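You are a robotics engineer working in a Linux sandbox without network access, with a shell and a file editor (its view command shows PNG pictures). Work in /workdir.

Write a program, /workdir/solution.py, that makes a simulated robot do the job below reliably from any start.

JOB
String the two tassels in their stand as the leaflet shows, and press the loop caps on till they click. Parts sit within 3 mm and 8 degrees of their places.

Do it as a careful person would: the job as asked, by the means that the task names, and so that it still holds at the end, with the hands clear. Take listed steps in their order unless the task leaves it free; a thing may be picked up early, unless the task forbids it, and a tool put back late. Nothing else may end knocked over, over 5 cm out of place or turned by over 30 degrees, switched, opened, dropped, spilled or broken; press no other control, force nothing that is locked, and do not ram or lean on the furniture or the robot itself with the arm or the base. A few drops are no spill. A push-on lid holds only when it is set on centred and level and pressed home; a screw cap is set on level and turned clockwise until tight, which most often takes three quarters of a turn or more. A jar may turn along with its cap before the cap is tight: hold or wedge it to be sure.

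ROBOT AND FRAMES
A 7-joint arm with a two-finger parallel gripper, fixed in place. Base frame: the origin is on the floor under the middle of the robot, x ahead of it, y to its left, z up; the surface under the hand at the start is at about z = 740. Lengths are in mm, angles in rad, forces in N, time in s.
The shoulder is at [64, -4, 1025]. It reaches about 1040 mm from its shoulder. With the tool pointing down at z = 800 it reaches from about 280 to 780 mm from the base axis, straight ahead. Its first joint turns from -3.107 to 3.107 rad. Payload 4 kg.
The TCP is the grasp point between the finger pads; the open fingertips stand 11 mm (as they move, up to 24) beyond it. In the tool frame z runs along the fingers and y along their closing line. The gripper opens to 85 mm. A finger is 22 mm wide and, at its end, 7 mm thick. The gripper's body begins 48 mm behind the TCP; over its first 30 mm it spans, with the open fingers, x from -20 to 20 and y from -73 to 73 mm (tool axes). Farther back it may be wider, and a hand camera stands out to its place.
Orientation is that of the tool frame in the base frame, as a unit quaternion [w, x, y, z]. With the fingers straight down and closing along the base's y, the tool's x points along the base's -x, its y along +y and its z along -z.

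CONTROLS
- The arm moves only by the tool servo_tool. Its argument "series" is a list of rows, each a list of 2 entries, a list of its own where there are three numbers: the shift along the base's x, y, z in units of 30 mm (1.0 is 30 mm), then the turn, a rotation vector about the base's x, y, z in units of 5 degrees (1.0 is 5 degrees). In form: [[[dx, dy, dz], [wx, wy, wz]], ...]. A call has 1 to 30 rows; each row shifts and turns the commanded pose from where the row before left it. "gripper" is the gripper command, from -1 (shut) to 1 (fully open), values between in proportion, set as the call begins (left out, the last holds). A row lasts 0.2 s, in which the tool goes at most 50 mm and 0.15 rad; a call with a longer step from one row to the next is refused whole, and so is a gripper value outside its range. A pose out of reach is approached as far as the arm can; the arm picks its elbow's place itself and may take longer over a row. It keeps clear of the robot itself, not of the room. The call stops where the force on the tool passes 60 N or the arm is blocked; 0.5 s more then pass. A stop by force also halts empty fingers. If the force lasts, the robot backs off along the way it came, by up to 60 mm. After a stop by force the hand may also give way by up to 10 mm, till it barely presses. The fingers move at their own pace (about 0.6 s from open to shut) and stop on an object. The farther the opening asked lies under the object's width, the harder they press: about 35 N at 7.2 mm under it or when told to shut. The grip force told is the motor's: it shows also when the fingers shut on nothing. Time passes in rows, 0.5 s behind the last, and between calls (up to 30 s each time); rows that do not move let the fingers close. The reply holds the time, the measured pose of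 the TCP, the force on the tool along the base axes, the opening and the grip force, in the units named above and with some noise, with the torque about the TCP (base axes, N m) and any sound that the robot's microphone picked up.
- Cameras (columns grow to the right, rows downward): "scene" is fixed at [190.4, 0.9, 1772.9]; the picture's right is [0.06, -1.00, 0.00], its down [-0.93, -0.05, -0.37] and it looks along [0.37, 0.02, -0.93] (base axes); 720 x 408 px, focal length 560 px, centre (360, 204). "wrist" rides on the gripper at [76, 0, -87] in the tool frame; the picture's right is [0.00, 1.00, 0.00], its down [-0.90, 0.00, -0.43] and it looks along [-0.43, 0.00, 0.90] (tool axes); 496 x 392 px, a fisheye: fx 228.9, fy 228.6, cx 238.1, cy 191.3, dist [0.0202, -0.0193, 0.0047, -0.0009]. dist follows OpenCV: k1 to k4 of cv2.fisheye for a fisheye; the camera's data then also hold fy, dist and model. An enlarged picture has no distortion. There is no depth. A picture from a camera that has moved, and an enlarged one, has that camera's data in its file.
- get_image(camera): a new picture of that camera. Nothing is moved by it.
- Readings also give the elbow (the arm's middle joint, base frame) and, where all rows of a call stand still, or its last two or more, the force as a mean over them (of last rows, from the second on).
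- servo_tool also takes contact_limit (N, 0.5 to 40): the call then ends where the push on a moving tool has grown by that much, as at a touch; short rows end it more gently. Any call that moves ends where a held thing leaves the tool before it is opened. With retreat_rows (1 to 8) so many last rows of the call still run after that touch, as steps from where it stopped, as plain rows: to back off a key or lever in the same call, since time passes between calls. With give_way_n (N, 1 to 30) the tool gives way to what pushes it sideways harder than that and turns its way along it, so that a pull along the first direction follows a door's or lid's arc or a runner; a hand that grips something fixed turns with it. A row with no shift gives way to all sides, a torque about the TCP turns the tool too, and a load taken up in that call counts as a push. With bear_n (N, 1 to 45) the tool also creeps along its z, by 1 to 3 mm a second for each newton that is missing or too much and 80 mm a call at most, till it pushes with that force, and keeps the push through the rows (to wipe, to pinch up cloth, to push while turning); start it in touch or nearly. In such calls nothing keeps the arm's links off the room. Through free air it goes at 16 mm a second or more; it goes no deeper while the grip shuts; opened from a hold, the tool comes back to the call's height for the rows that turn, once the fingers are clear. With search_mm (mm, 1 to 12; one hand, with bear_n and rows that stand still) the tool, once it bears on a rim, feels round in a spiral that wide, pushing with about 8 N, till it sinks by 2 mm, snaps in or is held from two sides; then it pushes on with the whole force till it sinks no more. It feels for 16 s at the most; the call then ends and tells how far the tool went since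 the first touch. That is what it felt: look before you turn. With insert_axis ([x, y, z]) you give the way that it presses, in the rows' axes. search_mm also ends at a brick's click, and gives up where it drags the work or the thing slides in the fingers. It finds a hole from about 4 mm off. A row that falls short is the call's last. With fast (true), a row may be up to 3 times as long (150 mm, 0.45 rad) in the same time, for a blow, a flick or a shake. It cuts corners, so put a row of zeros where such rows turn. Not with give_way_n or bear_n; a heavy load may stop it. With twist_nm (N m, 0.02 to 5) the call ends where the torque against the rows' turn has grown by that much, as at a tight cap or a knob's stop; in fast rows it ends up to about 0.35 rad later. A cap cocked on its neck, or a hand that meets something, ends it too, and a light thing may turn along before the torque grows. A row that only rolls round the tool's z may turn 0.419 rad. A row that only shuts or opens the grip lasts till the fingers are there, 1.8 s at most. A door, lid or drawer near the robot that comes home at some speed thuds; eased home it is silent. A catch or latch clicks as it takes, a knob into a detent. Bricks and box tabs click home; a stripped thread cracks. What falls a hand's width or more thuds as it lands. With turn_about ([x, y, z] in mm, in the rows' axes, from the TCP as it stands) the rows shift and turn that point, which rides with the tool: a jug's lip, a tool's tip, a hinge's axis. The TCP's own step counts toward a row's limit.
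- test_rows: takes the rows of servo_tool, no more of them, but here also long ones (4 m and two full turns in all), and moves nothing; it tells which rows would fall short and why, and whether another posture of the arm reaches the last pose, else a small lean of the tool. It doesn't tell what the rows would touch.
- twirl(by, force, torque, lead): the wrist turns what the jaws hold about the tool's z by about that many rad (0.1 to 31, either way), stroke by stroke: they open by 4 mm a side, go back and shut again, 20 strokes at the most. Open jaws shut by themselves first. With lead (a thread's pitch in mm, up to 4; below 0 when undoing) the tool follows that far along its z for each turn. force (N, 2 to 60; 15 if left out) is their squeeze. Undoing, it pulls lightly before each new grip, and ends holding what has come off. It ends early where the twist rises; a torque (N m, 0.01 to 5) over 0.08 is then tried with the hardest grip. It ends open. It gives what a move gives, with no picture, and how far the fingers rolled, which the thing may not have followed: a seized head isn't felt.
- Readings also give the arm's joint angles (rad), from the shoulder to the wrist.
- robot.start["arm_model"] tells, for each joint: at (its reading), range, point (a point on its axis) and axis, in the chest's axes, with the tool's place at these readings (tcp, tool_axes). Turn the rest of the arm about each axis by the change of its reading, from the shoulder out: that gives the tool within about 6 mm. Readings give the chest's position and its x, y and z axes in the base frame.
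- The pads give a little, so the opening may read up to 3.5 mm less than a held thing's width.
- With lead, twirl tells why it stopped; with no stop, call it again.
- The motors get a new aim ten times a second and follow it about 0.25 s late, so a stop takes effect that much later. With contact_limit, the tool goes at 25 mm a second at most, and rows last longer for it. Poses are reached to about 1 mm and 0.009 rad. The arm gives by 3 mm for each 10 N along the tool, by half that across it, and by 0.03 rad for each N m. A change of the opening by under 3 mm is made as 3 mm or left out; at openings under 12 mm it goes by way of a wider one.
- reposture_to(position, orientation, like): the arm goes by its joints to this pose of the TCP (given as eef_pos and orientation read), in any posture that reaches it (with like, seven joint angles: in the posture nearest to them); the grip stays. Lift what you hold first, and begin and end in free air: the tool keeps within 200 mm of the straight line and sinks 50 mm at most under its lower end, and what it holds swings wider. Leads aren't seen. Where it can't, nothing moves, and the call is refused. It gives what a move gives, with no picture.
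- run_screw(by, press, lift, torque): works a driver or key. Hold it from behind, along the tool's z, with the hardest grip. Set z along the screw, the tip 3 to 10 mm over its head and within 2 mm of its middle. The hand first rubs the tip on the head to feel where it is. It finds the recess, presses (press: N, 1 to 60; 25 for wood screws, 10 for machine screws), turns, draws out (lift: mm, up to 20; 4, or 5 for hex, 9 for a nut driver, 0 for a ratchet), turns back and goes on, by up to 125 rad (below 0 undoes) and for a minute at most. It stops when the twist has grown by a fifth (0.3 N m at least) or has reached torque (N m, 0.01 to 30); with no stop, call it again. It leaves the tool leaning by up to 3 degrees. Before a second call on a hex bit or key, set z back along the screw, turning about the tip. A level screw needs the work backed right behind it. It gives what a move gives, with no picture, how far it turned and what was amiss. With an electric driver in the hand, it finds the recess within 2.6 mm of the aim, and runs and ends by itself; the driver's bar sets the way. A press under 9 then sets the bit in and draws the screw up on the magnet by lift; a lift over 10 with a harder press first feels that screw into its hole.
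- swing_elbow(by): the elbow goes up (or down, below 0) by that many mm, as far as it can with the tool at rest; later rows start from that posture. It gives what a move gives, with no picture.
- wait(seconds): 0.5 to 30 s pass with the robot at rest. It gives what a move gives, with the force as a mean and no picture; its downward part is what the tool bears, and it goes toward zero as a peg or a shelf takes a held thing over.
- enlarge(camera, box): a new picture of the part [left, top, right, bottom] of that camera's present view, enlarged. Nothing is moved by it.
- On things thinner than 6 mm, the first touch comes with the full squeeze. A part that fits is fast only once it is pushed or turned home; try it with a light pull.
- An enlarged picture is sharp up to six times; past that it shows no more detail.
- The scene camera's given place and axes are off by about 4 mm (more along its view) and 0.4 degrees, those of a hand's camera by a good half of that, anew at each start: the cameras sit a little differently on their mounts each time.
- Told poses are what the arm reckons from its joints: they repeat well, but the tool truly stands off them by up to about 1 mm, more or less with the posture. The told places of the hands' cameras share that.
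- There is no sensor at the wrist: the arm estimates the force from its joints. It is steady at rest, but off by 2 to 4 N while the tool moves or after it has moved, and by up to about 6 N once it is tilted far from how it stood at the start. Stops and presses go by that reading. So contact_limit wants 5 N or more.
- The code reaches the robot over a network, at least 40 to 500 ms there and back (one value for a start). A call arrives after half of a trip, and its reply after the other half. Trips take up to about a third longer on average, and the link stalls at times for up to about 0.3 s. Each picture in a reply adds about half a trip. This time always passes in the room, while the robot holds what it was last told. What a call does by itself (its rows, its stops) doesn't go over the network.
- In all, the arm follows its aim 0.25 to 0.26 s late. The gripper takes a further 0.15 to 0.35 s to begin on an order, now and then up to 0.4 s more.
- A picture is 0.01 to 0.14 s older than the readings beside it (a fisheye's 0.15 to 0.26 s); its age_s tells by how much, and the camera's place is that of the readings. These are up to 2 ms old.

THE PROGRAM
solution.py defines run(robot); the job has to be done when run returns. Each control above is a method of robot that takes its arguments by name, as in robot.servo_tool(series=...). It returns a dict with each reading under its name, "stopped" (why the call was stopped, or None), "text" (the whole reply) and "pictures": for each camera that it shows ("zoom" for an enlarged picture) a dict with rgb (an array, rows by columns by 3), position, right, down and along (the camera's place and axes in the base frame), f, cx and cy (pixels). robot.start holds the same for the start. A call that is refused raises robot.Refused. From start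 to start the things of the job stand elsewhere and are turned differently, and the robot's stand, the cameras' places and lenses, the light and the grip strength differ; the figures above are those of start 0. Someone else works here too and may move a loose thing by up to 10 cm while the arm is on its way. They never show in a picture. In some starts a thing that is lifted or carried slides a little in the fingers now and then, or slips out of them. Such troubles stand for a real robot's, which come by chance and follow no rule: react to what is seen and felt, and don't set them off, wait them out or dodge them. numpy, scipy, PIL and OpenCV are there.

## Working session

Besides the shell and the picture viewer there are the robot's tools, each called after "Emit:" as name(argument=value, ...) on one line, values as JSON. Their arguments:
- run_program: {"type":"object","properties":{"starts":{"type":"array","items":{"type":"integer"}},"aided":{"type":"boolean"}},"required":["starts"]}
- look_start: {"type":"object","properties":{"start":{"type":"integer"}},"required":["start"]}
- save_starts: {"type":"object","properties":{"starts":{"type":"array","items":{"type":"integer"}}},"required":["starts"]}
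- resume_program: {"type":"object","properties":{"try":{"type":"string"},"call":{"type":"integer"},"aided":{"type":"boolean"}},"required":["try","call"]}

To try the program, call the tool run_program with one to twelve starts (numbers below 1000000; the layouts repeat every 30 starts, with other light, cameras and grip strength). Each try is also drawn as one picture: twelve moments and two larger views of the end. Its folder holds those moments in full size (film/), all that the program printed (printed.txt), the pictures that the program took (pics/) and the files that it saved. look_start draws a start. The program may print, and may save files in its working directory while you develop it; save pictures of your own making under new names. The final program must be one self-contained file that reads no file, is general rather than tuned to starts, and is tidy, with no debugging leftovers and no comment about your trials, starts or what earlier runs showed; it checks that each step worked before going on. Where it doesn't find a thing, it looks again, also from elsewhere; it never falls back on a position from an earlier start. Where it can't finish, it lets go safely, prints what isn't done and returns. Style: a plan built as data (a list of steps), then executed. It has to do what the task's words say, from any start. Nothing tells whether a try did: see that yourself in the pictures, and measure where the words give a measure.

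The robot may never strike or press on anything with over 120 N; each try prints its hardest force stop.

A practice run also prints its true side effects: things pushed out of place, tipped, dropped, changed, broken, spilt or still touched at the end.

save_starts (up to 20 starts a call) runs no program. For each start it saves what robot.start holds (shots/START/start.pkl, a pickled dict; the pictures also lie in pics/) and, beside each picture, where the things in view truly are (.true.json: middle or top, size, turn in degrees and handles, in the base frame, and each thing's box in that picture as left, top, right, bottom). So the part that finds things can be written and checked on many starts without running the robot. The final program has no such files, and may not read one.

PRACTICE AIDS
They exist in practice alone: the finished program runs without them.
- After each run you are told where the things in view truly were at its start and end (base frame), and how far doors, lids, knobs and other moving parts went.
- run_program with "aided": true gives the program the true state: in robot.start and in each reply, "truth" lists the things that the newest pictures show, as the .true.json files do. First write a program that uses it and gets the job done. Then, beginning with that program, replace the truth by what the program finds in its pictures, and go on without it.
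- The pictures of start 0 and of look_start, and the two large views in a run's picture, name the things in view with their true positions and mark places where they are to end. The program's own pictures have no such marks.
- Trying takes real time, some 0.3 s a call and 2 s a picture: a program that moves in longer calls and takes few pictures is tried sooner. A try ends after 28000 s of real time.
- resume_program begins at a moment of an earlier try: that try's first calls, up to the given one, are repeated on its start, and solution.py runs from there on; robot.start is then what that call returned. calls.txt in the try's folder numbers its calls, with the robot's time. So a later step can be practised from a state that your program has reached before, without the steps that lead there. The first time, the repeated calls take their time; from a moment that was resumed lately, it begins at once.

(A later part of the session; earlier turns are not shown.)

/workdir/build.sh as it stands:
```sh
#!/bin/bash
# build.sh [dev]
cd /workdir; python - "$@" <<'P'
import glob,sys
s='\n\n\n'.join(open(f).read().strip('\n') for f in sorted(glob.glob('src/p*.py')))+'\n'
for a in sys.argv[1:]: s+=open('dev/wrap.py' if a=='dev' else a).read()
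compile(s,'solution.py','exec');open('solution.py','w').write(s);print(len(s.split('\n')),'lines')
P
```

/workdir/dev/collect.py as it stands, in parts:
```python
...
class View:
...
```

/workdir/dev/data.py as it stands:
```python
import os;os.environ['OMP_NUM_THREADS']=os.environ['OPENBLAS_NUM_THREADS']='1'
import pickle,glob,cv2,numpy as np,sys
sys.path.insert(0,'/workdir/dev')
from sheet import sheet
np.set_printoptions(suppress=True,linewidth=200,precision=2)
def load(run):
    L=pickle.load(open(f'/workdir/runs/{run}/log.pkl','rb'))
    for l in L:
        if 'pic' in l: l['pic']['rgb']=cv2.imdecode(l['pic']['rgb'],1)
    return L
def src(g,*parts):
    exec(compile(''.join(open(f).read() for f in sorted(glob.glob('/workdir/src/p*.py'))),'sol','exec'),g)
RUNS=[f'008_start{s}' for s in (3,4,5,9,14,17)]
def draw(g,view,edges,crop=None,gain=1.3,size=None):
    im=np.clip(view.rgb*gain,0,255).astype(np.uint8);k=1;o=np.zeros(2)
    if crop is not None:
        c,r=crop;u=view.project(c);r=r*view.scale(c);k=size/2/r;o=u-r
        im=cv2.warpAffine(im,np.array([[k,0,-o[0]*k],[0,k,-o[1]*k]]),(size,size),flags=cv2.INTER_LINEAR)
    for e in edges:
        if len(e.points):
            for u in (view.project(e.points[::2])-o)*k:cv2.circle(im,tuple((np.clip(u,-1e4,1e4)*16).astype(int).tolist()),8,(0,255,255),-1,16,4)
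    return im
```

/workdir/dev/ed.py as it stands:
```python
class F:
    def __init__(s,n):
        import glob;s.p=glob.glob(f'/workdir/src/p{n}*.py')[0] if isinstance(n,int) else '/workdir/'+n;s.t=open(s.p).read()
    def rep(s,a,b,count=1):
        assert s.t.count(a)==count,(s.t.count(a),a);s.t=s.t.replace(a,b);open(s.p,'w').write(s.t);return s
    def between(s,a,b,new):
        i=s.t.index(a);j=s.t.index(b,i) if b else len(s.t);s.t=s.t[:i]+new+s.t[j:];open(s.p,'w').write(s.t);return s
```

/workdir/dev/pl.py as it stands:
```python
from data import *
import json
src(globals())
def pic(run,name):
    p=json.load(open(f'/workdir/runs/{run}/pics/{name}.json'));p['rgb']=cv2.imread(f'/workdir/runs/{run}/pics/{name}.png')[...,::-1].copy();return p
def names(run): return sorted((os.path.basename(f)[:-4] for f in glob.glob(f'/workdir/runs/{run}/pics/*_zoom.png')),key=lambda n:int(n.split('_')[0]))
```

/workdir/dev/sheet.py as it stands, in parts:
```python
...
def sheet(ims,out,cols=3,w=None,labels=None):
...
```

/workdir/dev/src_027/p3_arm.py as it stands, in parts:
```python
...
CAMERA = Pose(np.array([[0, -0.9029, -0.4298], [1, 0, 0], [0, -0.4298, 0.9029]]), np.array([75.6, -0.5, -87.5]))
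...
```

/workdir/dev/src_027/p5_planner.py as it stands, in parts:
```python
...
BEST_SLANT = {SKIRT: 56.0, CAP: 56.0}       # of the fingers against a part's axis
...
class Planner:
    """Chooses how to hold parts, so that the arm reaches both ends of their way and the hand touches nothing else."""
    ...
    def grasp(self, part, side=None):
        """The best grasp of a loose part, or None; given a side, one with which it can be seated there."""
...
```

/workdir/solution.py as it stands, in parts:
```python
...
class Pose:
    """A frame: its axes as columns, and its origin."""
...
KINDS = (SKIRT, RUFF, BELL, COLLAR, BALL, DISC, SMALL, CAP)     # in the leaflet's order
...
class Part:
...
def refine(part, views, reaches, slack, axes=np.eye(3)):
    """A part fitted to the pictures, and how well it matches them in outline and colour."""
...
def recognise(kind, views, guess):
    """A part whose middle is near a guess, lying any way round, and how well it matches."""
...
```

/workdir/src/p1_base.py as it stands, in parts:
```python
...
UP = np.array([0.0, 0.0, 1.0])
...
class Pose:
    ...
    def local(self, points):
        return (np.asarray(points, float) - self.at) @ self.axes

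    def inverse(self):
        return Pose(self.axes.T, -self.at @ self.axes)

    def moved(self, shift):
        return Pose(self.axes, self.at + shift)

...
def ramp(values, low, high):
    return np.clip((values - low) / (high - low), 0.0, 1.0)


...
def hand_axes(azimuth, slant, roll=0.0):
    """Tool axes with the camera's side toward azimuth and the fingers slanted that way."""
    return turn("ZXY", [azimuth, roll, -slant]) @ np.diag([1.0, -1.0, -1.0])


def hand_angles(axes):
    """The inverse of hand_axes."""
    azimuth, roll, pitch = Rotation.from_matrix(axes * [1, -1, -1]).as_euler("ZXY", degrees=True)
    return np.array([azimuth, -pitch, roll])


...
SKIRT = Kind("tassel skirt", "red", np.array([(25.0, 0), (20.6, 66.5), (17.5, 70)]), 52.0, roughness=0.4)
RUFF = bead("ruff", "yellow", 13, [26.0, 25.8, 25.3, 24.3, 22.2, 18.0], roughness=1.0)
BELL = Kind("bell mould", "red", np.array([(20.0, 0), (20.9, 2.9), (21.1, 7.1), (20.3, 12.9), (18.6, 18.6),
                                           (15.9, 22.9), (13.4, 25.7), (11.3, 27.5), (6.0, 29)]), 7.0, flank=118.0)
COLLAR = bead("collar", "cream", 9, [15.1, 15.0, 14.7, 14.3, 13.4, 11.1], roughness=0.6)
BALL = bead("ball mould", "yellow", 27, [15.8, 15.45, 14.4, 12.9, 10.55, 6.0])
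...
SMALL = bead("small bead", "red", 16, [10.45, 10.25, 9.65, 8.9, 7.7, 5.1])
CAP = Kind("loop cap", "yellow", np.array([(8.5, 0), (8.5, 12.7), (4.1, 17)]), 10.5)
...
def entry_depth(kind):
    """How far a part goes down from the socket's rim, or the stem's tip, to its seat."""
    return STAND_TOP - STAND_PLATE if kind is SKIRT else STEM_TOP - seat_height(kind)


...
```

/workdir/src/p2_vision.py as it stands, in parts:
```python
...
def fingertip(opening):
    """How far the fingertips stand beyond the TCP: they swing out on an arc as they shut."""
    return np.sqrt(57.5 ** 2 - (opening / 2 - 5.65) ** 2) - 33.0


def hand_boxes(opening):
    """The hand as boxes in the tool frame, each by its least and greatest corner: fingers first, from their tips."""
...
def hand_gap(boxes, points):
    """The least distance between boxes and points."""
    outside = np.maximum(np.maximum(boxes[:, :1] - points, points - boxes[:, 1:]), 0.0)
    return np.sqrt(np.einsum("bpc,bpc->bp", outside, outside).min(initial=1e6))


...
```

View /tmp/a.png

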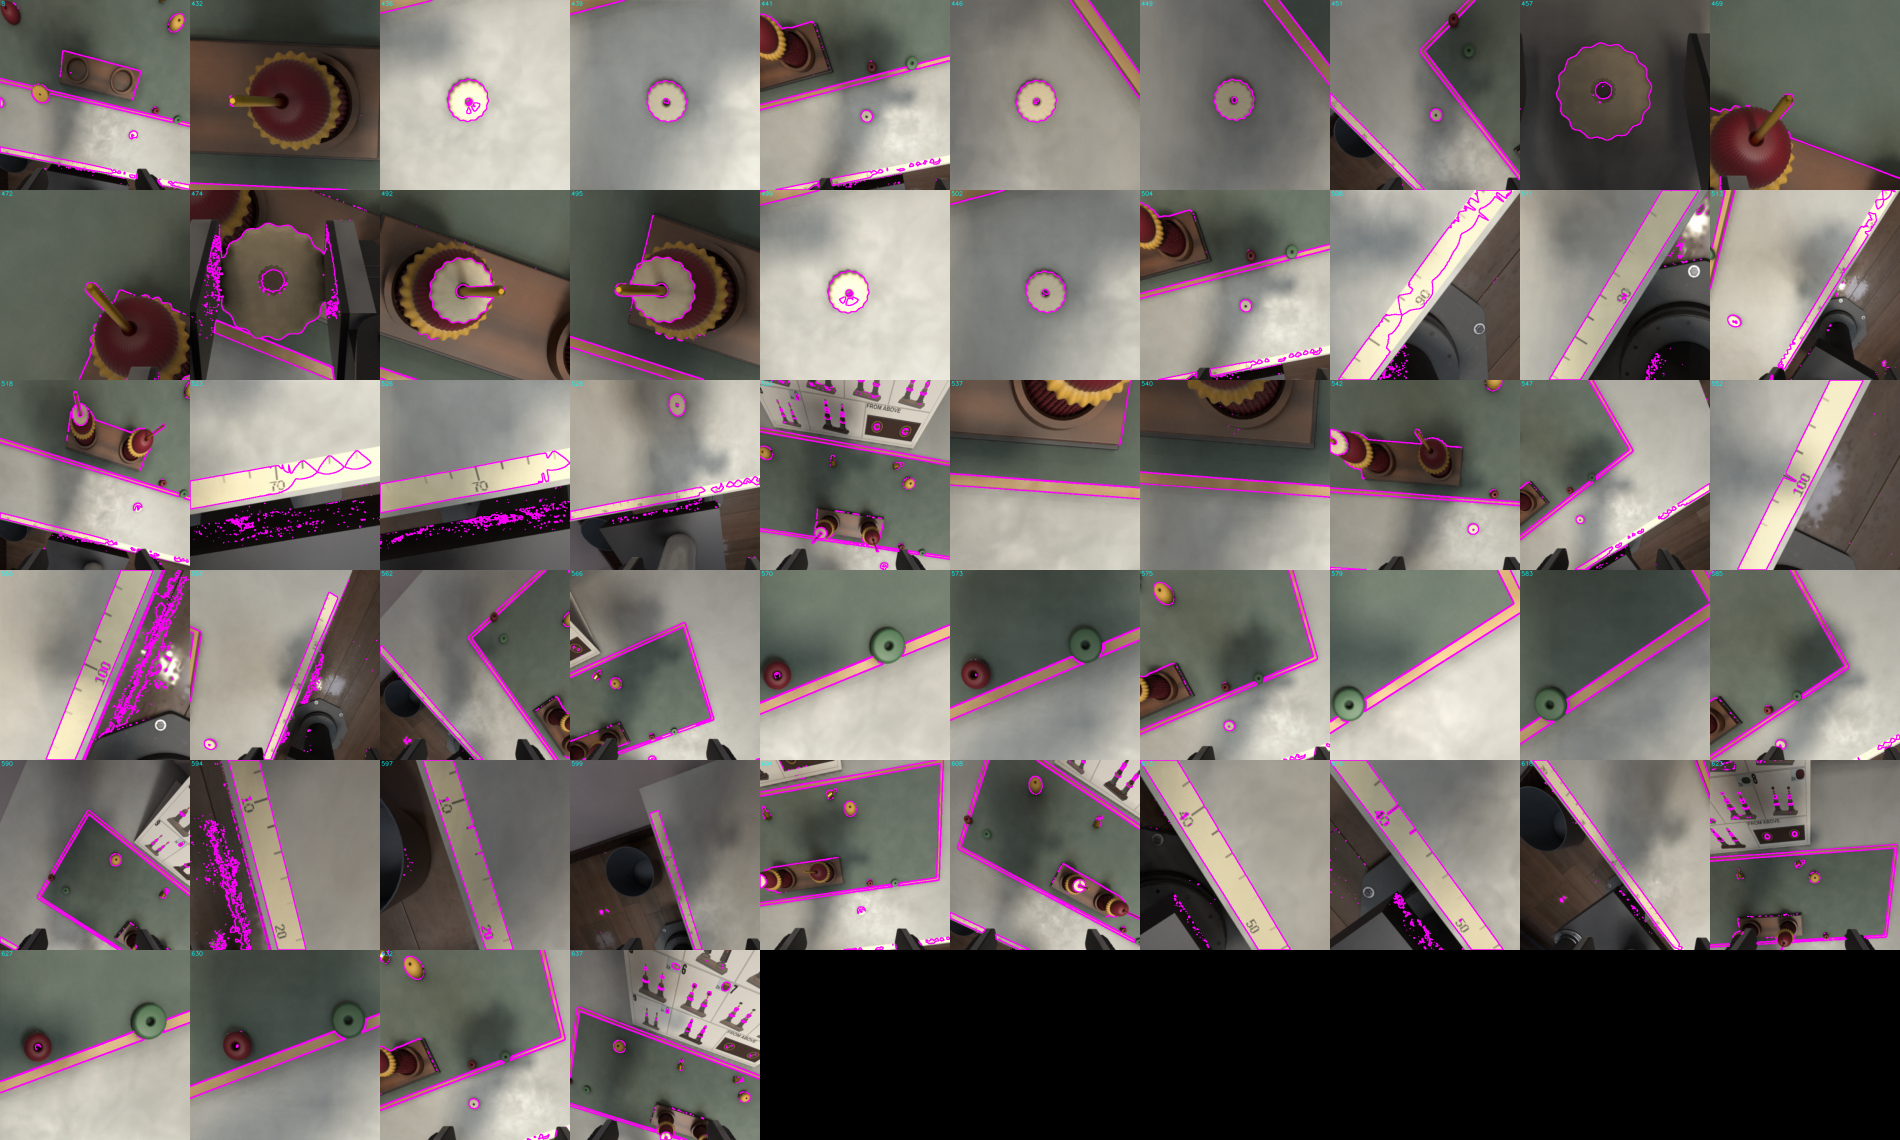

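```bash
cd /workdir && diff -r src dev/src_027; cmp solution.py dev/final_027.py && echo "solution.py = final_027"; cd dev && cat collect.py && cat > c4.py <<'E'
from lg import *
import lg,time
new=lg.without_glare
for what in ('measure','pick','inspect','look_at_held'):
    n=w=0
    for f in sorted(glob.glob(f'smp/*:{what}:*')):
        s=pickle.load(open(f,'rb'));k=[k for k in KINDS if k.name==s['kind']][0];P=Part(k,Pose(*s['pose']));n+=1
        pics=[dict(p,rgb=cv2.imdecode(p['rgb'],1)) for p in s['pics']]
        if max(((p['rgb'].max(2)>250)&(p['rgb'].min(2)>160)).sum() for p in pics)<150: continue
        w+=1;R=[]
        for g in (lambda x:x,new):
            lg.without_glare=g;V=[View(p,Pose(*s['mount']),s['cast']) for p in pics]
            R.append(recognise(k,V,P.middle) if what=='measure' else refine(P,V,(2.5,1.5,1),(3.,3.)))
        (a,ma),(b,mb)=R
        if a is None or b is None: print(f,a,b);continue
        d=np.linalg.norm(a.middle-b.middle)
        if d>0.3 or abs(ma-mb)>0.05: print(f,round(d,2),round(a.tilt),round(b.tilt),round(ma,2),round(mb,2))
    print(what,n,'with glare',w,flush=True)
E
timeout 550 python c4.py
```

```text
diff -r src/p1_base.py dev/src_027/p1_base.py
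14c14
< from scipy.ndimage import distance_transform_edt, gaussian_filter1d
---
> from scipy.ndimage import gaussian_filter1d
diff -r src/p2_vision.py dev/src_027/p2_vision.py
24c24
<         self.log = (np.log(cv2.GaussianBlur(without_glare(self.rgb), (0, 0), 0.7) + 8) - cast).astype(np.float32)
---
>         self.log = (np.log(cv2.GaussianBlur(self.rgb, (0, 0), 0.7) + 8) - cast).astype(np.float32)
100,105d99
< 
< 
< def without_glare(rgb):
<     """A picture whose washed-out pixels have the colour of the nearest ones that are not."""
<     washed_out = (rgb.max(axis=2) > 250) & (rgb.min(axis=2) > 160)
<     return rgb[tuple(distance_transform_edt(washed_out, return_distances=False, return_indices=True))]
solution.py = final_027
import pickle
class View:
    def __init__(s,pic,*a): s.pic=pic
def run(robot):
    arm=Arm(robot);T=[t for t in robot.start['truth'] if t['name']!='tassel stand'];log=[]
    def keep(v,tag,**k):
        pic=dict(v.pic);pic['rgb']=cv2.imencode('.png',pic['rgb'])[1]
        log.append(dict(tag=tag,pic=pic,R=arm.pose.axes,p=arm.pose.at,opening=arm.reply['opening'],**k));print(tag,arm.reply['joint angles'],(arm.pose.at-arm.aim.at).round(1),arm.reply['clock'],file=open('j.txt','a'))
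    T.sort(key=lambda t:heading(np.array(t['centre'])-arm.shoulder))
    arm.overlook(np.mean([t['centre'] for t in T],0))
    keep(arm.look(arm.pose((0,0,0)),55),'fingers')
    keep(arm.look(arm.pose((CAMERA.at+370*CAMERA.z)),330),'over')
    for i,t in enumerate(T):
        P=np.array(t['centre'])
        arm.overlook(P,-50)
        if i%2==0:keep(arm.look(P,230),'wide',T=T)
        keep(arm.look(P,110 if t['name']=='tassel skirt' else 40),'A',t=t)
        arm.go(arm.aim.moved(100*arm.aim.axes[:,1]))
        keep(arm.look(P,110 if t['name']=='tassel skirt' else 40),'B',t=t)
    pickle.dump(log,open('log.pkl','wb'))
measure 1094 with glare 52
pick 1092 with glare 7
inspect 1340 with glare 48
look_at_held 1019 with glare 71
```

```bash
cd /workdir/dev && grep -n -A45 "STEP set the left loop" ../runs/028_start21/trace.txt | cut -c1-210; cat ../runs/027_start21/printed.txt ../runs/027_start20/printed.txt
```

```text
160:752 STEP set the left loop cap on t 851.4 2
161-761   measure [ 28.4 334.9   8.5] tilt 90 err [-1.3  0.1  0.5] tilt 90 yaw 124.0 m 0.9
162-761   grasp phi 104.0 spot [-5.  0. -6.] hand [33.6 14.   0. ] t 0.0 m 0.0
163-775   pick open 16.8 shift [ 0.5 -0.3 -0.1] m 0.94
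164-775   low_way n 39 z [823, 824, 825, 825, 825, 829, 848, 903] t 0.1 m 0.0
165-786   look_at_held slid [ 0.3  0.5 -0.2] turned [-0.2 -3.4  0.3] err [-0.6 -0.9  0.1] tilt 2 yaw 49.0 m 0.9
166-786   locate_stem [  2.2  59.7 206.3] m 0.64
167-793   line_up [-0.2  0.1  9.6] hand [-28.9 107.4  -0.3] j [ 1.5  1.4  0.8  1.9 -1.8 -1.1  0.2] F [-4.4, 2.7, -2.2] m 0.94
168-794   stopped servo_tool stopped in row 5: the force on the tool changed by as much as was asked; the commanded pose now lies on the ro [557.9, 203.9, 962.0] [-5.0, 3.4, -0.6]
169-795   lower [-0.5 -0.5  3.6] F [-5.3, 4.1, 4.5] m 0.0
170-797   low_way n 4 z [1160] t 0.0 m 0.0
171-807   look_at_held slid [-0.2 -0.5 -0.3] turned [-0.4 -0.   0.5] err [-0.1 -0.3 -0.4] tilt 2 yaw 49.0 m 0.86
172-807   FAIL locate_stem the stem is not clear in the pictures [0.0, 0.0, 0.0, 0.0, 0.0, 0.0, 0.0, 0.0]
173-807   FAIL line_up the stem is not clear in the pictures [0.0, 0.0, 0.0, 0.0, 0.0, 0.0, 0.0, 0.0]
174-809   grasp phi 80.0 spot [ 0. -0. -6.] hand [-25.7 -10.4   0. ] t 0.1 m 0.0
175-809   low_way n 32 z [1160, 1160, 1160, 1160, 1160, 1160, 1160] t 0.0 m 0.0
176-818   lay_down [-111.3 -359.    10.7] m 0.0
177-822   reposture [-0.1  0.7 -0.   0.7  0.   1.5 -0.1]
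178-831   measure [ 102.2 -273.9    8.4] tilt 90 err [-0.2  0.6  0.4] tilt 90 yaw -177.0 m 0.96
179-831   grasp phi 74.0 spot [ 0.5 -0.  -4.5] hand [ 93. -16.   0.] t 0.2 m 0.0
180-848   pick open 16.8 shift [ 0.2 -1.1 -0. ] m 0.96
181-848   low_way n 65 z [823, 824, 825, 826, 826, 844, 916, 943, 943, 970, 988, 997, 997] t 0.2 m 0.0
182-860   look_at_held slid [-0.1  0.3 -0.2] turned [-1.5 -0.6  0.5] err [-0.4 -0.4 -0.5] tilt 0 yaw 17.0 m 0.88
183-860   locate_stem [ -0.   65.4 204. ] m 1.0
184-863   line_up [0.  0.2 9.2] hand [-23.2  74.6  -0. ] j [ 1.8  1.7  1.9  2.1 -1.4  0.6 -0.2] F [-3.7, 3.0, -0.7] m 1.0
185-864   lower [0.3 0.3 1.1] F [-5.0, 1.7, -0.8] m 0.0
186-872   reposture [ 0.5  0.3 -0.   1.4  0.   1.3 -0.1]
187-879   inspect ok [0.5 0.7 0.1] tilt 0.2 twist -73.5 err [-0.7  0.4  0.2] tilt 0 yaw 17.0 m 0.82
188-879 STEP press the left loop cap on t 1030.5 1
189-886   inspect ok [ 0.5  0.7 -0.3] tilt 0.2 twist -73.1 err [-0.7  0.4 -0.2] tilt 0 yaw 17.0 m 0.82
190-900   take_loop open 4.0 at [573.2 200.2 989.5] shift [-0.2 -0.2  0. ] m 0.95
191-914   SOUND heard: snap
192-915   press_till_click [(989.2, 17.0), (988.8, 18.8), (988.8, 20.1), (988.6, 21.5), (987.8, 22.3), (989.8, -1.5)] m 0.0
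193-925   inspect ok [ 1.  -0.9 -1.7] tilt 0.1 twist -0.7 err [-0.2 -0.1 -0.6] tilt 0 yaw 90.0 m 0.83
194-925 STEP set the right loop cap on t 1076.1 1
195-934   measure [-107.6 -359.9   10.8] tilt 111 err [-0.3  0.2  1.2] tilt 110 yaw 68.0 m 0.99
196-934   grasp phi 98.0 spot [-2.5 -0.  -6. ] hand [-25.5 -13.    0. ] t 0.1 m 0.0
197-948   pick open 17.2 shift [ 0.5 -0.8 -0.8] m 0.95
198-948   low_way n 55 z [821, 822, 822, 823, 824, 824, 824, 824, 827, 888, 933] t 0.1 m 0.0
199-959   look_at_held slid [-0.5  0.2  0.2] turned [-0.3  0.5  0.9] err [-0.3 -0.9  0.1] tilt 2 yaw 137.0 m 0.87
200-959   locate_stem [  0.3 -64.7 203.7] m 1.0
201-966   line_up [ 0.4 -0.5  9.6] hand [56.3 97.5 -0.9] j [-1.3  2.  -1.6  2.   0.5  0.4  1.4] F [-2.9, -0.7, -4.8] m 1.0
202-967   lower [ 0.3 -0.   0.2] F [-4.2, -0.3, -3.9] m 0.0
203-978   inspect ok [ 0.5  0.6 -0.2] tilt 0.4 twist 45.7 err [-0.5  0.3 -0.1] tilt 0 yaw 137.0 m 0.85
204-978 STEP press the right loop cap on t 1143.9 0
205-985   inspect ok [ 0.5  0.3 -0.4] tilt 0.1 twist 45.6 err [-0.5  0.1 -0.3] tilt 0 yaw 137.0 m 0.83
set the left loop cap on: the stem is not clear in the pictures
set the left loop cap on: the stem is not clear in the pictures
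Both tassels are strung, and both caps have clicked.
string the right disc bead: the disc bead has turned in the fingers
set the right loop cap on: the loop cap caught on its way in
set the right loop cap on: the loop cap caught on its way in
Both tassels are strung, and both caps have clicked.
```

```bash
cd /workdir/dev && cat > c5.py <<'E'
from lg import *
def margin(kind,phi,spot,back,aside):
    axes=hand_axes(0.,phi);w=kind.width
    tool=Pose(axes,kind.waist*UP-axes@np.array(spot)-fingertip(w)*axes[:,2])   # part foot at origin
    held=tool.local(Part(kind,Pose(np.eye(3),np.zeros(3))).points)
    b=np.cross(axes[:,1],UP)*np.sign(axes[2,0]+.3)
    t=tool.moved(back*b+aside*axes[:,1]);cam=t(CAMERA.at);out=[]
    for z in (-12,-20):
        line=t.local(np.linspace(cam,UP*z,120)[20:])
        out.append(min(hand_gap(hand_boxes(w)[:7],line),np.linalg.norm(line[:,None]-held,axis=2).min()-2))
    return min(out)
for kind in (CAP,SMALL,BALL,BELL,RUFF):
  print(kind.name)
  for back,aside in ((45,40),(25,40),(0,40),(0,50),(25,55),(45,60)):
    print(' ',back,aside,[round(min(margin(kind,phi,s,back,aside) for s in ((-5,0,-6),(0,0,-4),(-8,0,-3)))) for phi in (-56,-30,-10,10,38,56,74,85,92,98,104,112)])
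E
timeout 250 python c5.py
```

```text
loop cap
  45 40 [9, 1, 34, 32, 21, 13, 4, 2, 1, 0, 0, 0]
  25 40 [11, 5, 22, 20, 10, 5, 1, 0, 0, 0, 0, 0]
  0 40 [15, 13, 10, 6, 0, 0, 0, 0, 0, 0, 0, 0]
  0 50 [15, 13, 10, 6, 0, 0, 0, 0, 0, 0, 0, 0]
  25 55 [14, 6, 22, 20, 14, 8, 1, 0, 0, 0, 0, 0]
  45 60 [13, 2, 34, 32, 24, 17, 9, 4, 1, 0, 0, 0]
small bead
  45 40 [6, 0, 33, 32, 21, 13, 3, 0, 0, 0, 0, 0]
  25 40 [9, 3, 21, 19, 10, 4, 1, 0, 0, 0, 0, 0]
  0 40 [14, 11, 8, 5, 0, 0, 0, 0, 0, 0, 0, 0]
  0 50 [14, 12, 9, 6, 0, 0, 0, 0, 0, 0, 0, 0]
  25 55 [12, 5, 21, 20, 14, 8, 2, 0, 0, 0, 0, 0]
  45 60 [12, 1, 33, 32, 24, 17, 10, 5, 2, 0, 0, 0]
ball mould
  45 40 [6, 0, 35, 31, 17, 7, 1, 0, 0, 0, 0, 0]
  25 40 [9, 0, 21, 16, 7, 0, 0, 0, 0, 0, 0, 0]
  0 40 [14, 10, 6, 1, 0, 0, 0, 0, 0, 0, 0, 0]
  0 50 [17, 15, 11, 7, 0, 0, 0, 0, 0, 0, 0, 0]
  25 55 [16, 8, 23, 21, 12, 7, 1, 0, 0, 0, 0, 0]
  45 60 [14, 4, 35, 32, 23, 15, 8, 3, 0, 0, 0, 0]
bell mould
  45 40 [0, 0, 32, 29, 18, 8, 0, 0, 0, 0, 0, 0]
  25 40 [3, 0, 16, 13, 4, 0, 0, 0, 0, 0, 0, 0]
  0 40 [7, 5, 2, 0, 0, 0, 0, 0, 0, 0, 0, 0]
  0 50 [12, 9, 6, 3, 0, 0, 0, 0, 0, 0, 0, 0]
  25 55 [9, 3, 21, 20, 10, 4, 1, 0, 0, 0, 0, 0]
  45 60 [7, 0, 33, 32, 23, 15, 6, 2, 1, 0, 0, 0]
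ruff
  45 40 [0, 0, 30, 28, 18, 8, 0, 0, 0, 0, 0, 0]
  25 40 [0, 0, 13, 11, 3, 0, 0, 0, 0, 0, 0, 0]
  0 40 [4, 1, 0, 0, 0, 0, 0, 0, 0, 0, 0, 0]
  0 50 [8, 6, 2, 0, 0, 0, 0, 0, 0, 0, 0, 0]
  25 55 [6, 0, 21, 17, 9, 2, 0, 0, 0, 0, 0, 0]
  45 60 [5, 0, 33, 32, 21, 12, 4, 0, 0, 0, 0, 0]
```

```bash
cd /workdir/dev && sed -i 's/for back,aside in .*/for back,aside in ((45,40),(70,55),(95,70),(120,85),(-30,40),(-45,40),(-70,55)):/' c5.py && timeout 250 python c5.py; grep -h -E "locate_stem|  grasp phi|STEP" ../runs/02[0-8]_start*/trace.txt | awk '/STEP/{s=$0; sub(/.*(left|right) /,"",s); sub(/ t .*/,"",s)} /grasp phi/{p=$4} /locate_stem/{f=($2=="FAIL")?0:$NF; k=int(p/12+100.5)*12-1200; n[k]++; if(f<0.8)b[k]++} END{for(k in n)print k,n[k],b[k]+0}' | sort -n
```

```text
loop cap
  45 40 [9, 1, 34, 32, 21, 13, 4, 2, 1, 0, 0, 0]
  70 55 [12, 0, 49, 46, 35, 27, 16, 10, 7, 4, 1, 0]
  95 70 [11, 0, 58, 56, 45, 35, 24, 17, 12, 8, 4, 0]
  120 85 [11, 0, 62, 61, 53, 42, 29, 21, 16, 12, 7, 1]
  -30 40 [18, 24, 0, 0, 0, 0, 0, 0, 0, 0, 0, 0]
  -45 40 [20, 31, 0, 0, 0, 0, 0, 0, 0, 0, 0, 0]
  -70 55 [31, 46, 0, 0, 0, 0, 0, 0, 0, 0, 0, 0]
small bead
  45 40 [6, 0, 33, 32, 21, 13, 3, 0, 0, 0, 0, 0]
  70 55 [9, 0, 48, 46, 36, 27, 17, 10, 7, 5, 1, 0]
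  95 70 [10, 0, 58, 56, 45, 35, 25, 18, 13, 9, 5, 0]
  120 85 [10, 0, 62, 61, 53, 42, 30, 22, 17, 13, 8, 2]
  -30 40 [16, 23, 0, 0, 0, 0, 0, 0, 0, 0, 0, 0]
  -45 40 [17, 30, 0, 0, 0, 0, 0, 0, 0, 0, 0, 0]
  -70 55 [28, 45, 0, 0, 0, 0, 0, 0, 0, 0, 0, 0]
ball mould
  45 40 [6, 0, 35, 31, 17, 7, 1, 0, 0, 0, 0, 0]
  70 55 [9, 0, 49, 46, 35, 23, 12, 4, 1, 0, 0, 0]
  95 70 [10, 0, 58, 56, 44, 34, 22, 13, 8, 6, 3, 0]
  120 85 [12, 0, 62, 60, 52, 41, 29, 21, 15, 11, 7, 1]
  -30 40 [20, 26, 0, 0, 0, 0, 0, 0, 0, 0, 0, 0]
  -45 40 [22, 33, 0, 0, 0, 0, 0, 0, 0, 0, 0, 0]
  -70 55 [32, 48, 0, 0, 0, 0, 0, 0, 0, 0, 0, 0]
bell mould
  45 40 [0, 0, 32, 29, 18, 8, 0, 0, 0, 0, 0, 0]
  70 55 [4, 0, 48, 46, 36, 23, 11, 5, 2, 0, 0, 0]
  95 70 [4, 0, 58, 56, 46, 36, 22, 13, 9, 3, 1, 0]
  120 85 [6, 0, 62, 61, 54, 43, 30, 21, 15, 9, 5, 2]
  -30 40 [15, 20, 0, 0, 0, 0, 0, 0, 0, 0, 0, 0]
  -45 40 [16, 30, 0, 0, 0, 0, 0, 0, 0, 0, 0, 0]
  -70 55 [27, 44, 0, 0, 0, 0, 0, 0, 0, 0, 0, 0]
ruff
  45 40 [0, 0, 30, 28, 18, 8, 0, 0, 0, 0, 0, 0]
  70 55 [0, 0, 48, 46, 35, 23, 10, 1, 0, 0, 0, 0]
  95 70 [3, 0, 58, 57, 46, 36, 20, 11, 6, 3, 0, 0]
  120 85 [4, 0, 62, 61, 54, 43, 29, 18, 12, 8, 2, 0]
  -30 40 [15, 17, 0, 0, 0, 0, 0, 0, 0, 0, 0, 0]
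  -45 40 [16, 29, 0, 0, 0, 0, 0, 0, 0, 0, 0, 0]
  -70 55 [26, 44, 0, 0, 0, 0, 0, 0, 0, 0, 0, 0]
-12 4 0
0 1 0
12 2 2
24 12 6
36 352 20
48 2 0
60 4 0
72 32 0
84 13 1
96 15 0
108 3 2
```

```bash
cd /workdir/dev && cat > c6.py <<'E'
from pl import *
run='027_start20';N=names(run);ims=[];lab=[]
for n in N[-32:]:
    v=View(pic(run,n));t=v.camera@CAMERA.inverse()
    ims.append(np.clip(v.rgb*1.3,0,255).astype(np.uint8));lab.append(f"{n[:-5]} sl {hand_angles(t.axes)[1]:.0f}")
sheet(ims,'/tmp/a.png',8,1760,lab)
E
timeout 100 python c6.py; grep -H -E "locate_stem|  grasp phi|STEP" ../runs/02[0-8]_start*/trace.txt | awk '/STEP/{s=$0; sub(/.*(left|right) /,"",s); sub(/ t .*/,"",s)} /grasp phi/{p=$4} /locate_stem/{f=($2=="FAIL")?0:$NF; if(f<0.72)print p,s,$0}' | cut -c1-150
```

```text
32.0 disc bead ../runs/021_start61/trace.txt:594   locate_stem [  2.6  65.9 200.5] m 0.59
14.0 disc bead ../runs/022_start78/trace.txt:583   locate_stem [  0.5  66.  202. ] m 0.68
86.0 ball mould ../runs/025_start66/trace.txt:607   locate_stem [  1.2 -70.7 203.1] m 0.58
104.0 loop cap on ../runs/028_start21/trace.txt:786   locate_stem [  2.2  59.7 206.3] m 0.64
104.0 loop cap on ../runs/028_start21/trace.txt:807   FAIL locate_stem the stem is not clear in the pictures [0.0, 0.0, 0.0, 0.0, 0.0, 0.0, 0.0, 0.0]
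```

View /tmp/a.png

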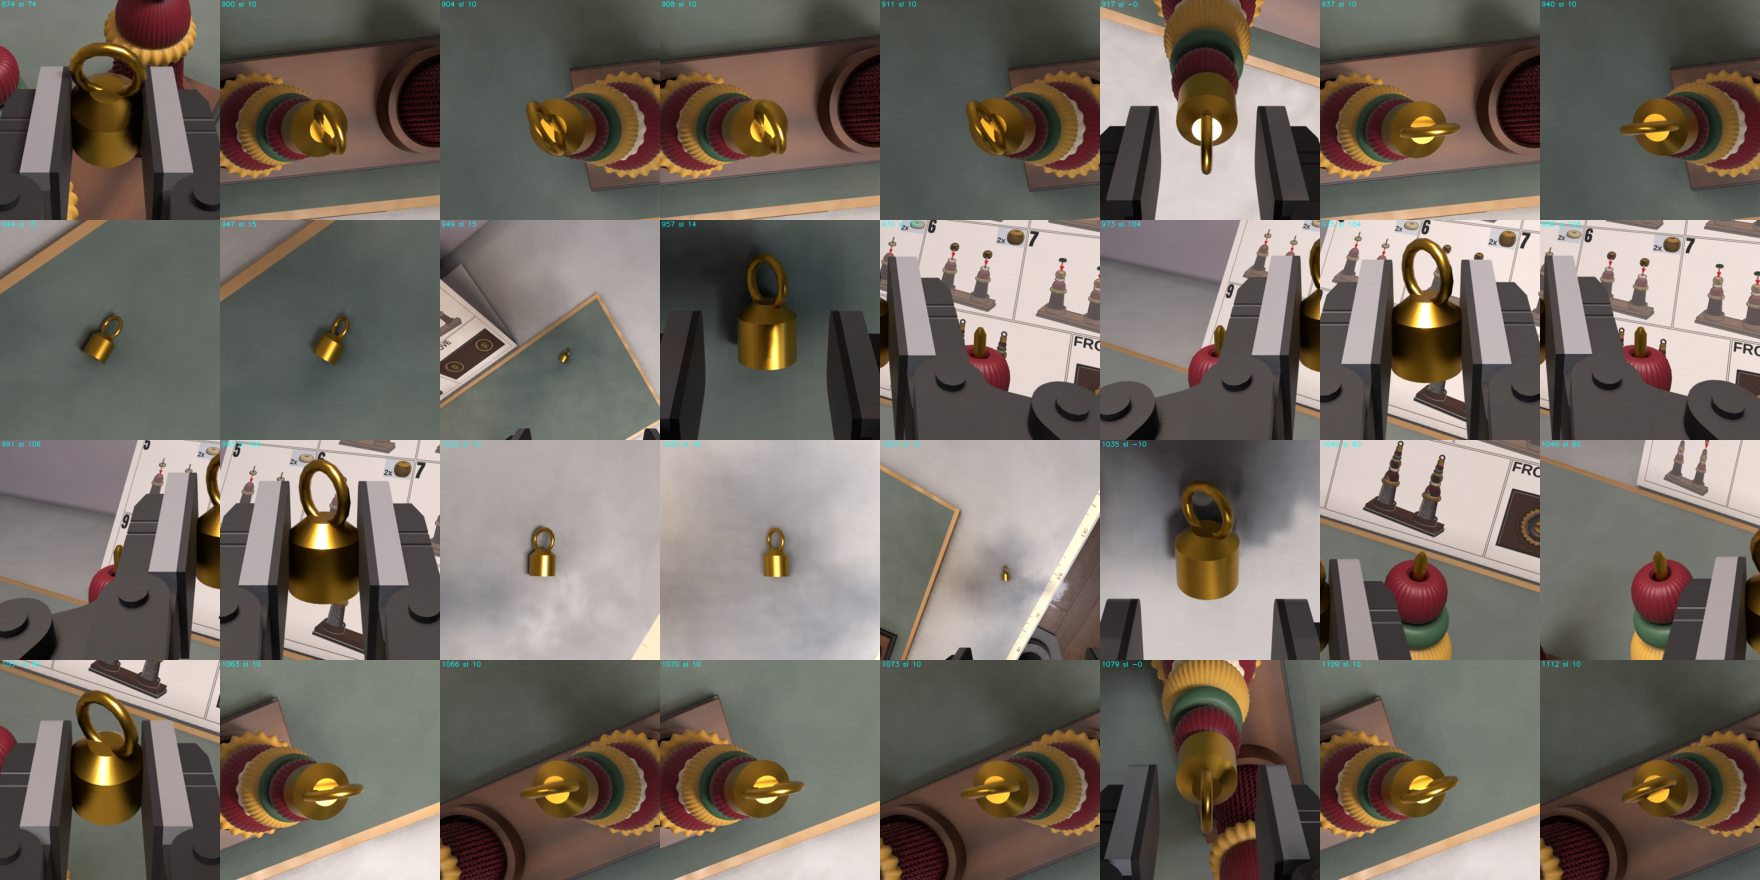

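```bash
cd /workdir/dev && cat > e.py <<'E'
from ed import F
F(5).between('''        kind = grasp.kind
        over = tool.moved''','''    def seating''','''        kind, slant = grasp.kind, hand_angles(tool.axes)[1]
        over = tool.moved((entry_depth(kind) + 12) * UP)
        back, wider = np.cross(tool.axes[:, 1], UP), 1.0 if kind is SKIRT else 1 + ramp(slant, 70, 110)
        shift = np.copysign(60, slant + 17) * back + 30 * UP if kind is SKIRT else 45 * back
        return [over.moved(wider * (shift + aside * tool.axes[:, 1])) for aside in (-40, 40)] + [over]

''')
F(5).rep("(slants < 105)","(slants < 100)")
E
python e.py; cat > x4.py <<'E'

BEST_SLANT[CAP]=99.0
_holds=Planner.holds
def _h(s,part,direct):
    BEST_SLANT.update({k:-34.0 for k in (RUFF,COLLAR,SMALL)} if len(s.bench.tassels[0])==len(s.bench.tassels[1]) else {k:38.0 for k in (RUFF,COLLAR,SMALL)})
    return _holds(s,part,direct)
Planner.holds=_h
E
cd .. && ./build.sh dev dev/x4.py
```

```text
1867 lines
```

Emit:
run_program(starts=[20,21,26,28], aided=true)

```text
start 20: the program ran to its end; ended at 1267 s after 946 calls; force stops 0; side effects: none; picture: runs/029_start20/film.png
truly, at the start (base frame, mm): tassel skirt middle [675.0, 305.0, 841.0], turned -143.0 degrees; ruff middle [554.0, 312.0, 755.0], turned 158.0 degrees; bell mould middle [462.0, 277.0, 763.0], turned -36.0 degrees; collar middle [722.0, 64.0, 753.0], turned 51.0 degrees; ball mould middle [660.0, 225.0, 762.0], turned -159.0 degrees; disc bead middle [434.0, 89.0, 744.0], turned -89.0 degrees; small bead middle [449.0, 171.0, 757.0], turned 121.0 degrees; tassel skirt middle [578.0, -466.0, 841.0], turned -78.0 degrees; ruff middle [678.0, -259.0, 755.0], turned -23.0 degrees; bell mould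 middle [364.0, -306.0, 755.0], turned -55.0 degrees; collar middle [444.0, -532.0, 751.0], turned 26.0 degrees; ball mould middle [685.0, -368.0, 762.0], turned -6.0 degrees; disc bead middle [678.0, -50.0, 753.0], turned -30.0 degrees; small bead middle [383.0, -245.0, 748.0], turned 138.0 degrees; loop cap middle [699.0, 138.0, 757.0], turned -120.0 degrees; loop cap middle [699.0, -419.0, 757.0], turned 27.0 degrees
truly, at the end (base frame, mm): tassel skirt middle [524.0, -50.0, 861.0], turned 129.0 degrees; ruff middle [523.0, -181.0, 847.0], turned 108.0 degrees; bell mould middle [523.0, -180.0, 868.0], turned -73.0 degrees; collar middle [525.0, -51.0, 887.0], turned -10.0 degrees; ball mould middle [525.0, -50.0, 905.0], turned 148.0 degrees; disc bead middle [523.0, -181.0, 923.0], turned -118.0 degrees; small bead middle [524.0, -50.0, 936.0], turned -143.0 degrees; ruff middle [524.0, -51.0, 847.0], turned -52.0 degrees; bell mould middle [525.0, -50.0, 868.0], turned 27.0 degrees; collar middle [523.0, -180.0, 887.0], turned -176.0 degrees; ball mould middle [524.0, -179.0, 905.0], turned 3.0 degrees; disc bead middle [524.0, -50.0, 923.0], turned -33.0 degrees; small bead middle [524.0, -180.0, 936.0], turned 108.0 degrees; loop cap middle [524.0, -50.0, 961.0], turned 90.0 degrees; loop cap middle [523.0, -180.0, 961.0], turned 90.0 degrees; tassel stand middle [524.0, -116.0, 768.0], turned -90.0 degrees
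Both tassels are strung, and both caps have clicked.

start 21: the program ran to its end; ended at 1203 s after 993 calls; force stops 0; side effects: none; picture: runs/029_start21/film.png
truly, at the start (base frame, mm): tassel skirt middle [748.0, 199.0, 841.0], turned 5.0 degrees; ruff middle [525.0, 443.0, 755.0], turned -175.0 degrees; bell mould middle [683.0, 405.0, 763.0], turned 169.0 degrees; collar middle [685.0, 329.0, 753.0], turned -121.0 degrees; ball mould middle [755.0, 446.0, 762.0], turned -153.0 degrees; disc bead middle [751.0, 133.0, 753.0], turned 138.0 degrees; small bead middle [524.0, 313.0, 757.0], turned 176.0 degrees; tassel skirt middle [766.0, 46.0, 841.0], turned -14.0 degrees; ruff middle [693.0, -275.0, 755.0], turned 49.0 degrees; bell mould middle [585.0, -110.0, 763.0], turned -69.0 degrees; collar middle [709.0, -100.0, 753.0], turned -151.0 degrees; ball mould middle [644.0, -2.0, 762.0], turned 8.0 degrees; disc bead middle [742.0, -177.0, 753.0], turned -38.0 degrees; small bead middle [452.0, -19.0, 748.0], turned 99.0 degrees; loop cap middle [691.0, 475.0, 757.0], turned 124.0 degrees; loop cap middle [758.0, -131.0, 757.0], turned -177.0 degrees
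truly, at the end (base frame, mm): tassel skirt middle [573.0, 199.0, 861.0], turned -1.0 degrees; ruff middle [573.0, 199.0, 847.0], turned -16.0 degrees; bell mould middle [573.0, 200.0, 868.0], turned 160.0 degrees; collar middle [574.0, 199.0, 887.0], turned 66.0 degrees; ball mould middle [574.0, 68.0, 905.0], turned -176.0 degrees; disc bead middle [573.0, 199.0, 923.0], turned 91.0 degrees; small bead middle [574.0, 199.0, 936.0], turned -4.0 degrees; tassel skirt middle [574.0, 68.0, 861.0], turned 40.0 degrees; ruff middle [574.0, 68.0, 847.0], turned 79.0 degrees; bell mould middle [574.0, 68.0, 868.0], turned -48.0 degrees; collar middle [574.0, 68.0, 887.0], turned -131.0 degrees; ball mould middle [573.0, 199.0, 905.0], turned -58.0 degrees; disc bead middle [573.0, 69.0, 923.0], turned -75.0 degrees; small bead middle [573.0, 69.0, 936.0], turned 59.0 degrees; loop cap middle [573.0, 199.0, 961.0], turned 90.0 degrees; loop cap middle [574.0, 69.0, 961.0], turned 90.0 degrees
Both tassels are strung, and both caps have clicked.

start 26: the program ran to its end; ended at 1452 s after 1111 calls; force stops 0; side effects: none; picture: runs/029_start26/film.png
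truly, at the start (base frame, mm): tassel skirt middle [690.0, 451.0, 841.0], turned 98.0 degrees; ruff middle [441.0, 254.0, 753.0], turned -65.0 degrees; bell mould middle [617.0, 341.0, 763.0], turned -146.0 degrees; collar middle [386.0, 390.0, 744.0], turned 10.0 degrees; ball mould middle [703.0, 364.0, 762.0], turned -170.0 degrees; disc bead middle [530.0, 443.0, 753.0], turned -78.0 degrees; small bead middle [539.0, 504.0, 757.0], turned -60.0 degrees; tassel skirt middle [562.0, -305.0, 841.0], turned 64.0 degrees; ruff middle [454.0, -326.0, 755.0], turned 157.0 degrees; bell mould middle [719.0, -258.0, 763.0], turned -47.0 degrees; collar middle [376.0, -74.0, 744.0], turned -124.0 degrees; ball mould middle [686.0, -81.0, 762.0], turned -91.0 degrees; disc bead middle [460.0, -198.0, 753.0], turned -116.0 degrees; small bead middle [471.0, -115.0, 757.0], turned -108.0 degrees; loop cap middle [715.0, 164.0, 757.0], turned 101.0 degrees; loop cap middle [733.0, -37.0, 757.0], turned 26.0 degrees
truly, at the end (base frame, mm): tassel skirt middle [524.0, 148.0, 861.0], turned 126.0 degrees; ruff middle [524.0, 148.0, 847.0], turned 25.0 degrees; bell mould middle [524.0, 148.0, 868.0], turned -155.0 degrees; collar middle [524.0, 20.0, 887.0], turned -74.0 degrees; ball mould middle [523.0, 149.0, 905.0], turned -177.0 degrees; disc bead middle [523.0, 149.0, 923.0], turned -32.0 degrees; small bead middle [523.0, 19.0, 936.0], turned -103.0 degrees; tassel skirt middle [523.0, 19.0, 861.0], turned 156.0 degrees; ruff middle [523.0, 19.0, 847.0], turned -163.0 degrees; bell mould middle [522.0, 20.0, 868.0], turned -48.0 degrees; collar middle [523.0, 148.0, 887.0], turned 16.0 degrees; ball mould middle [522.0, 19.0, 905.0], turned -105.0 degrees;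 disc bead middle [523.0, 20.0, 923.0], turned -75.0 degrees; small bead middle [524.0, 149.0, 936.0], turned 48.0 degrees; loop cap middle [524.0, 149.0, 961.0], turned 90.0 degrees; loop cap middle [523.0, 20.0, 961.0], turned 90.0 degrees
string the right collar: the collar is no longer where it was
string the left ball mould: a move was cut short (stopped in row 12: the held thing left the tool; the commanded pose is now the measured one)
string the right disc bead: a move was cut short (stopped in row 1: the held thing left the tool; the commanded pose is now the measured one)
Both tassels are strung, and both caps have clicked.

start 28: the program ran to its end; ended at 2598 s after 2085 calls; force stops 0; side effects: tassel collar0 on the floor; picture: runs/029_start28/film.png
truly, at the start (base frame, mm): tassel skirt middle [706.0, 512.0, 841.0], turned -19.0 degrees; ruff middle [697.0, 390.0, 755.0], turned 63.0 degrees; bell mould middle [509.0, 384.0, 763.0], turned -80.0 degrees; collar middle [490.0, 466.0, 753.0], turned -45.0 degrees; ball mould middle [686.0, 302.0, 762.0], turned 136.0 degrees; disc bead middle [707.0, 176.0, 753.0], turned 120.0 degrees; small bead middle [608.0, 370.0, 757.0], turned 92.0 degrees; tassel skirt middle [704.0, -40.0, 841.0], turned 167.0 degrees; ruff middle [632.0, -24.0, 755.0], turned 173.0 degrees; bell mould middle [584.0, -102.0, 763.0], turned -138.0 degrees; collar middle [735.0, -104.0, 753.0], turned 47.0 degrees; ball mould middle [727.0, 79.0, 762.0], turned 137.0 degrees; disc bead middle [314.0, 4.0, 744.0], turned -159.0 degrees; small bead middle [328.0, 49.0, 748.0], turned 99.0 degrees; loop cap middle [487.0, 552.0, 757.0], turned -65.0 degrees; loop cap middle [605.0, -237.0, 757.0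], turned 48.0 degrees
truly, at the end (base frame, mm): tassel skirt middle [523.0, 250.0, 861.0], turned -72.0 degrees; ruff middle [523.0, 249.0, 847.0], turned 2.0 degrees; bell mould middle [523.0, 250.0, 868.0], turned -88.0 degrees; ball mould middle [686.0, 302.0, 762.0], turned 136.0 degrees; disc bead middle [707.0, 176.0, 753.0], turned 120.0 degrees; small bead middle [608.0, 370.0, 757.0], turned 92.0 degrees; tassel skirt middle [523.0, 119.0, 861.0], turned -125.0 degrees; ruff middle [523.0, 119.0, 847.0], turned -143.0 degrees; bell mould middle [524.0, 120.0, 868.0], turned -118.0 degrees; collar middle [523.0, 250.0, 887.0], turned 47.0 degrees; ball mould middle [727.0, 79.0, 762.0], turned 137.0 degrees; disc bead middle [314.0, 4.0, 744.0], turned -159.0 degrees; small bead middle [328.0, 49.0, 748.0], turned 99.0 degrees; loop cap middle [487.0, 552.0, 757.0], turned -65.0 degrees; loop cap middle [605.0, -237.0, 757.0], turned 48.0 degrees
string the left collar: a move was cut short (stopped in row 3: the held thing left the tool; the commanded pose is now the measured one)
string the right collar: no collar is in sight
string the right collar: no collar is in sight
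string the right collar: no collar is in sight
string the right collar: no collar is in sight
string the right collar: no collar is in sight
string the right collar: no collar is in sight
string the right collar: no collar is in sight
string the right collar: no collar is in sight
string the right collar: no collar is in sight
string the right collar: no collar is in sight
Not done: string the right collar; string the left ball mould; string the right ball mould; string the left disc bead; string the right disc bead; string the left small bead; string the right small bead; set the left loop cap on; press the left loop cap on; set the right loop cap on; press the right loop cap on
```

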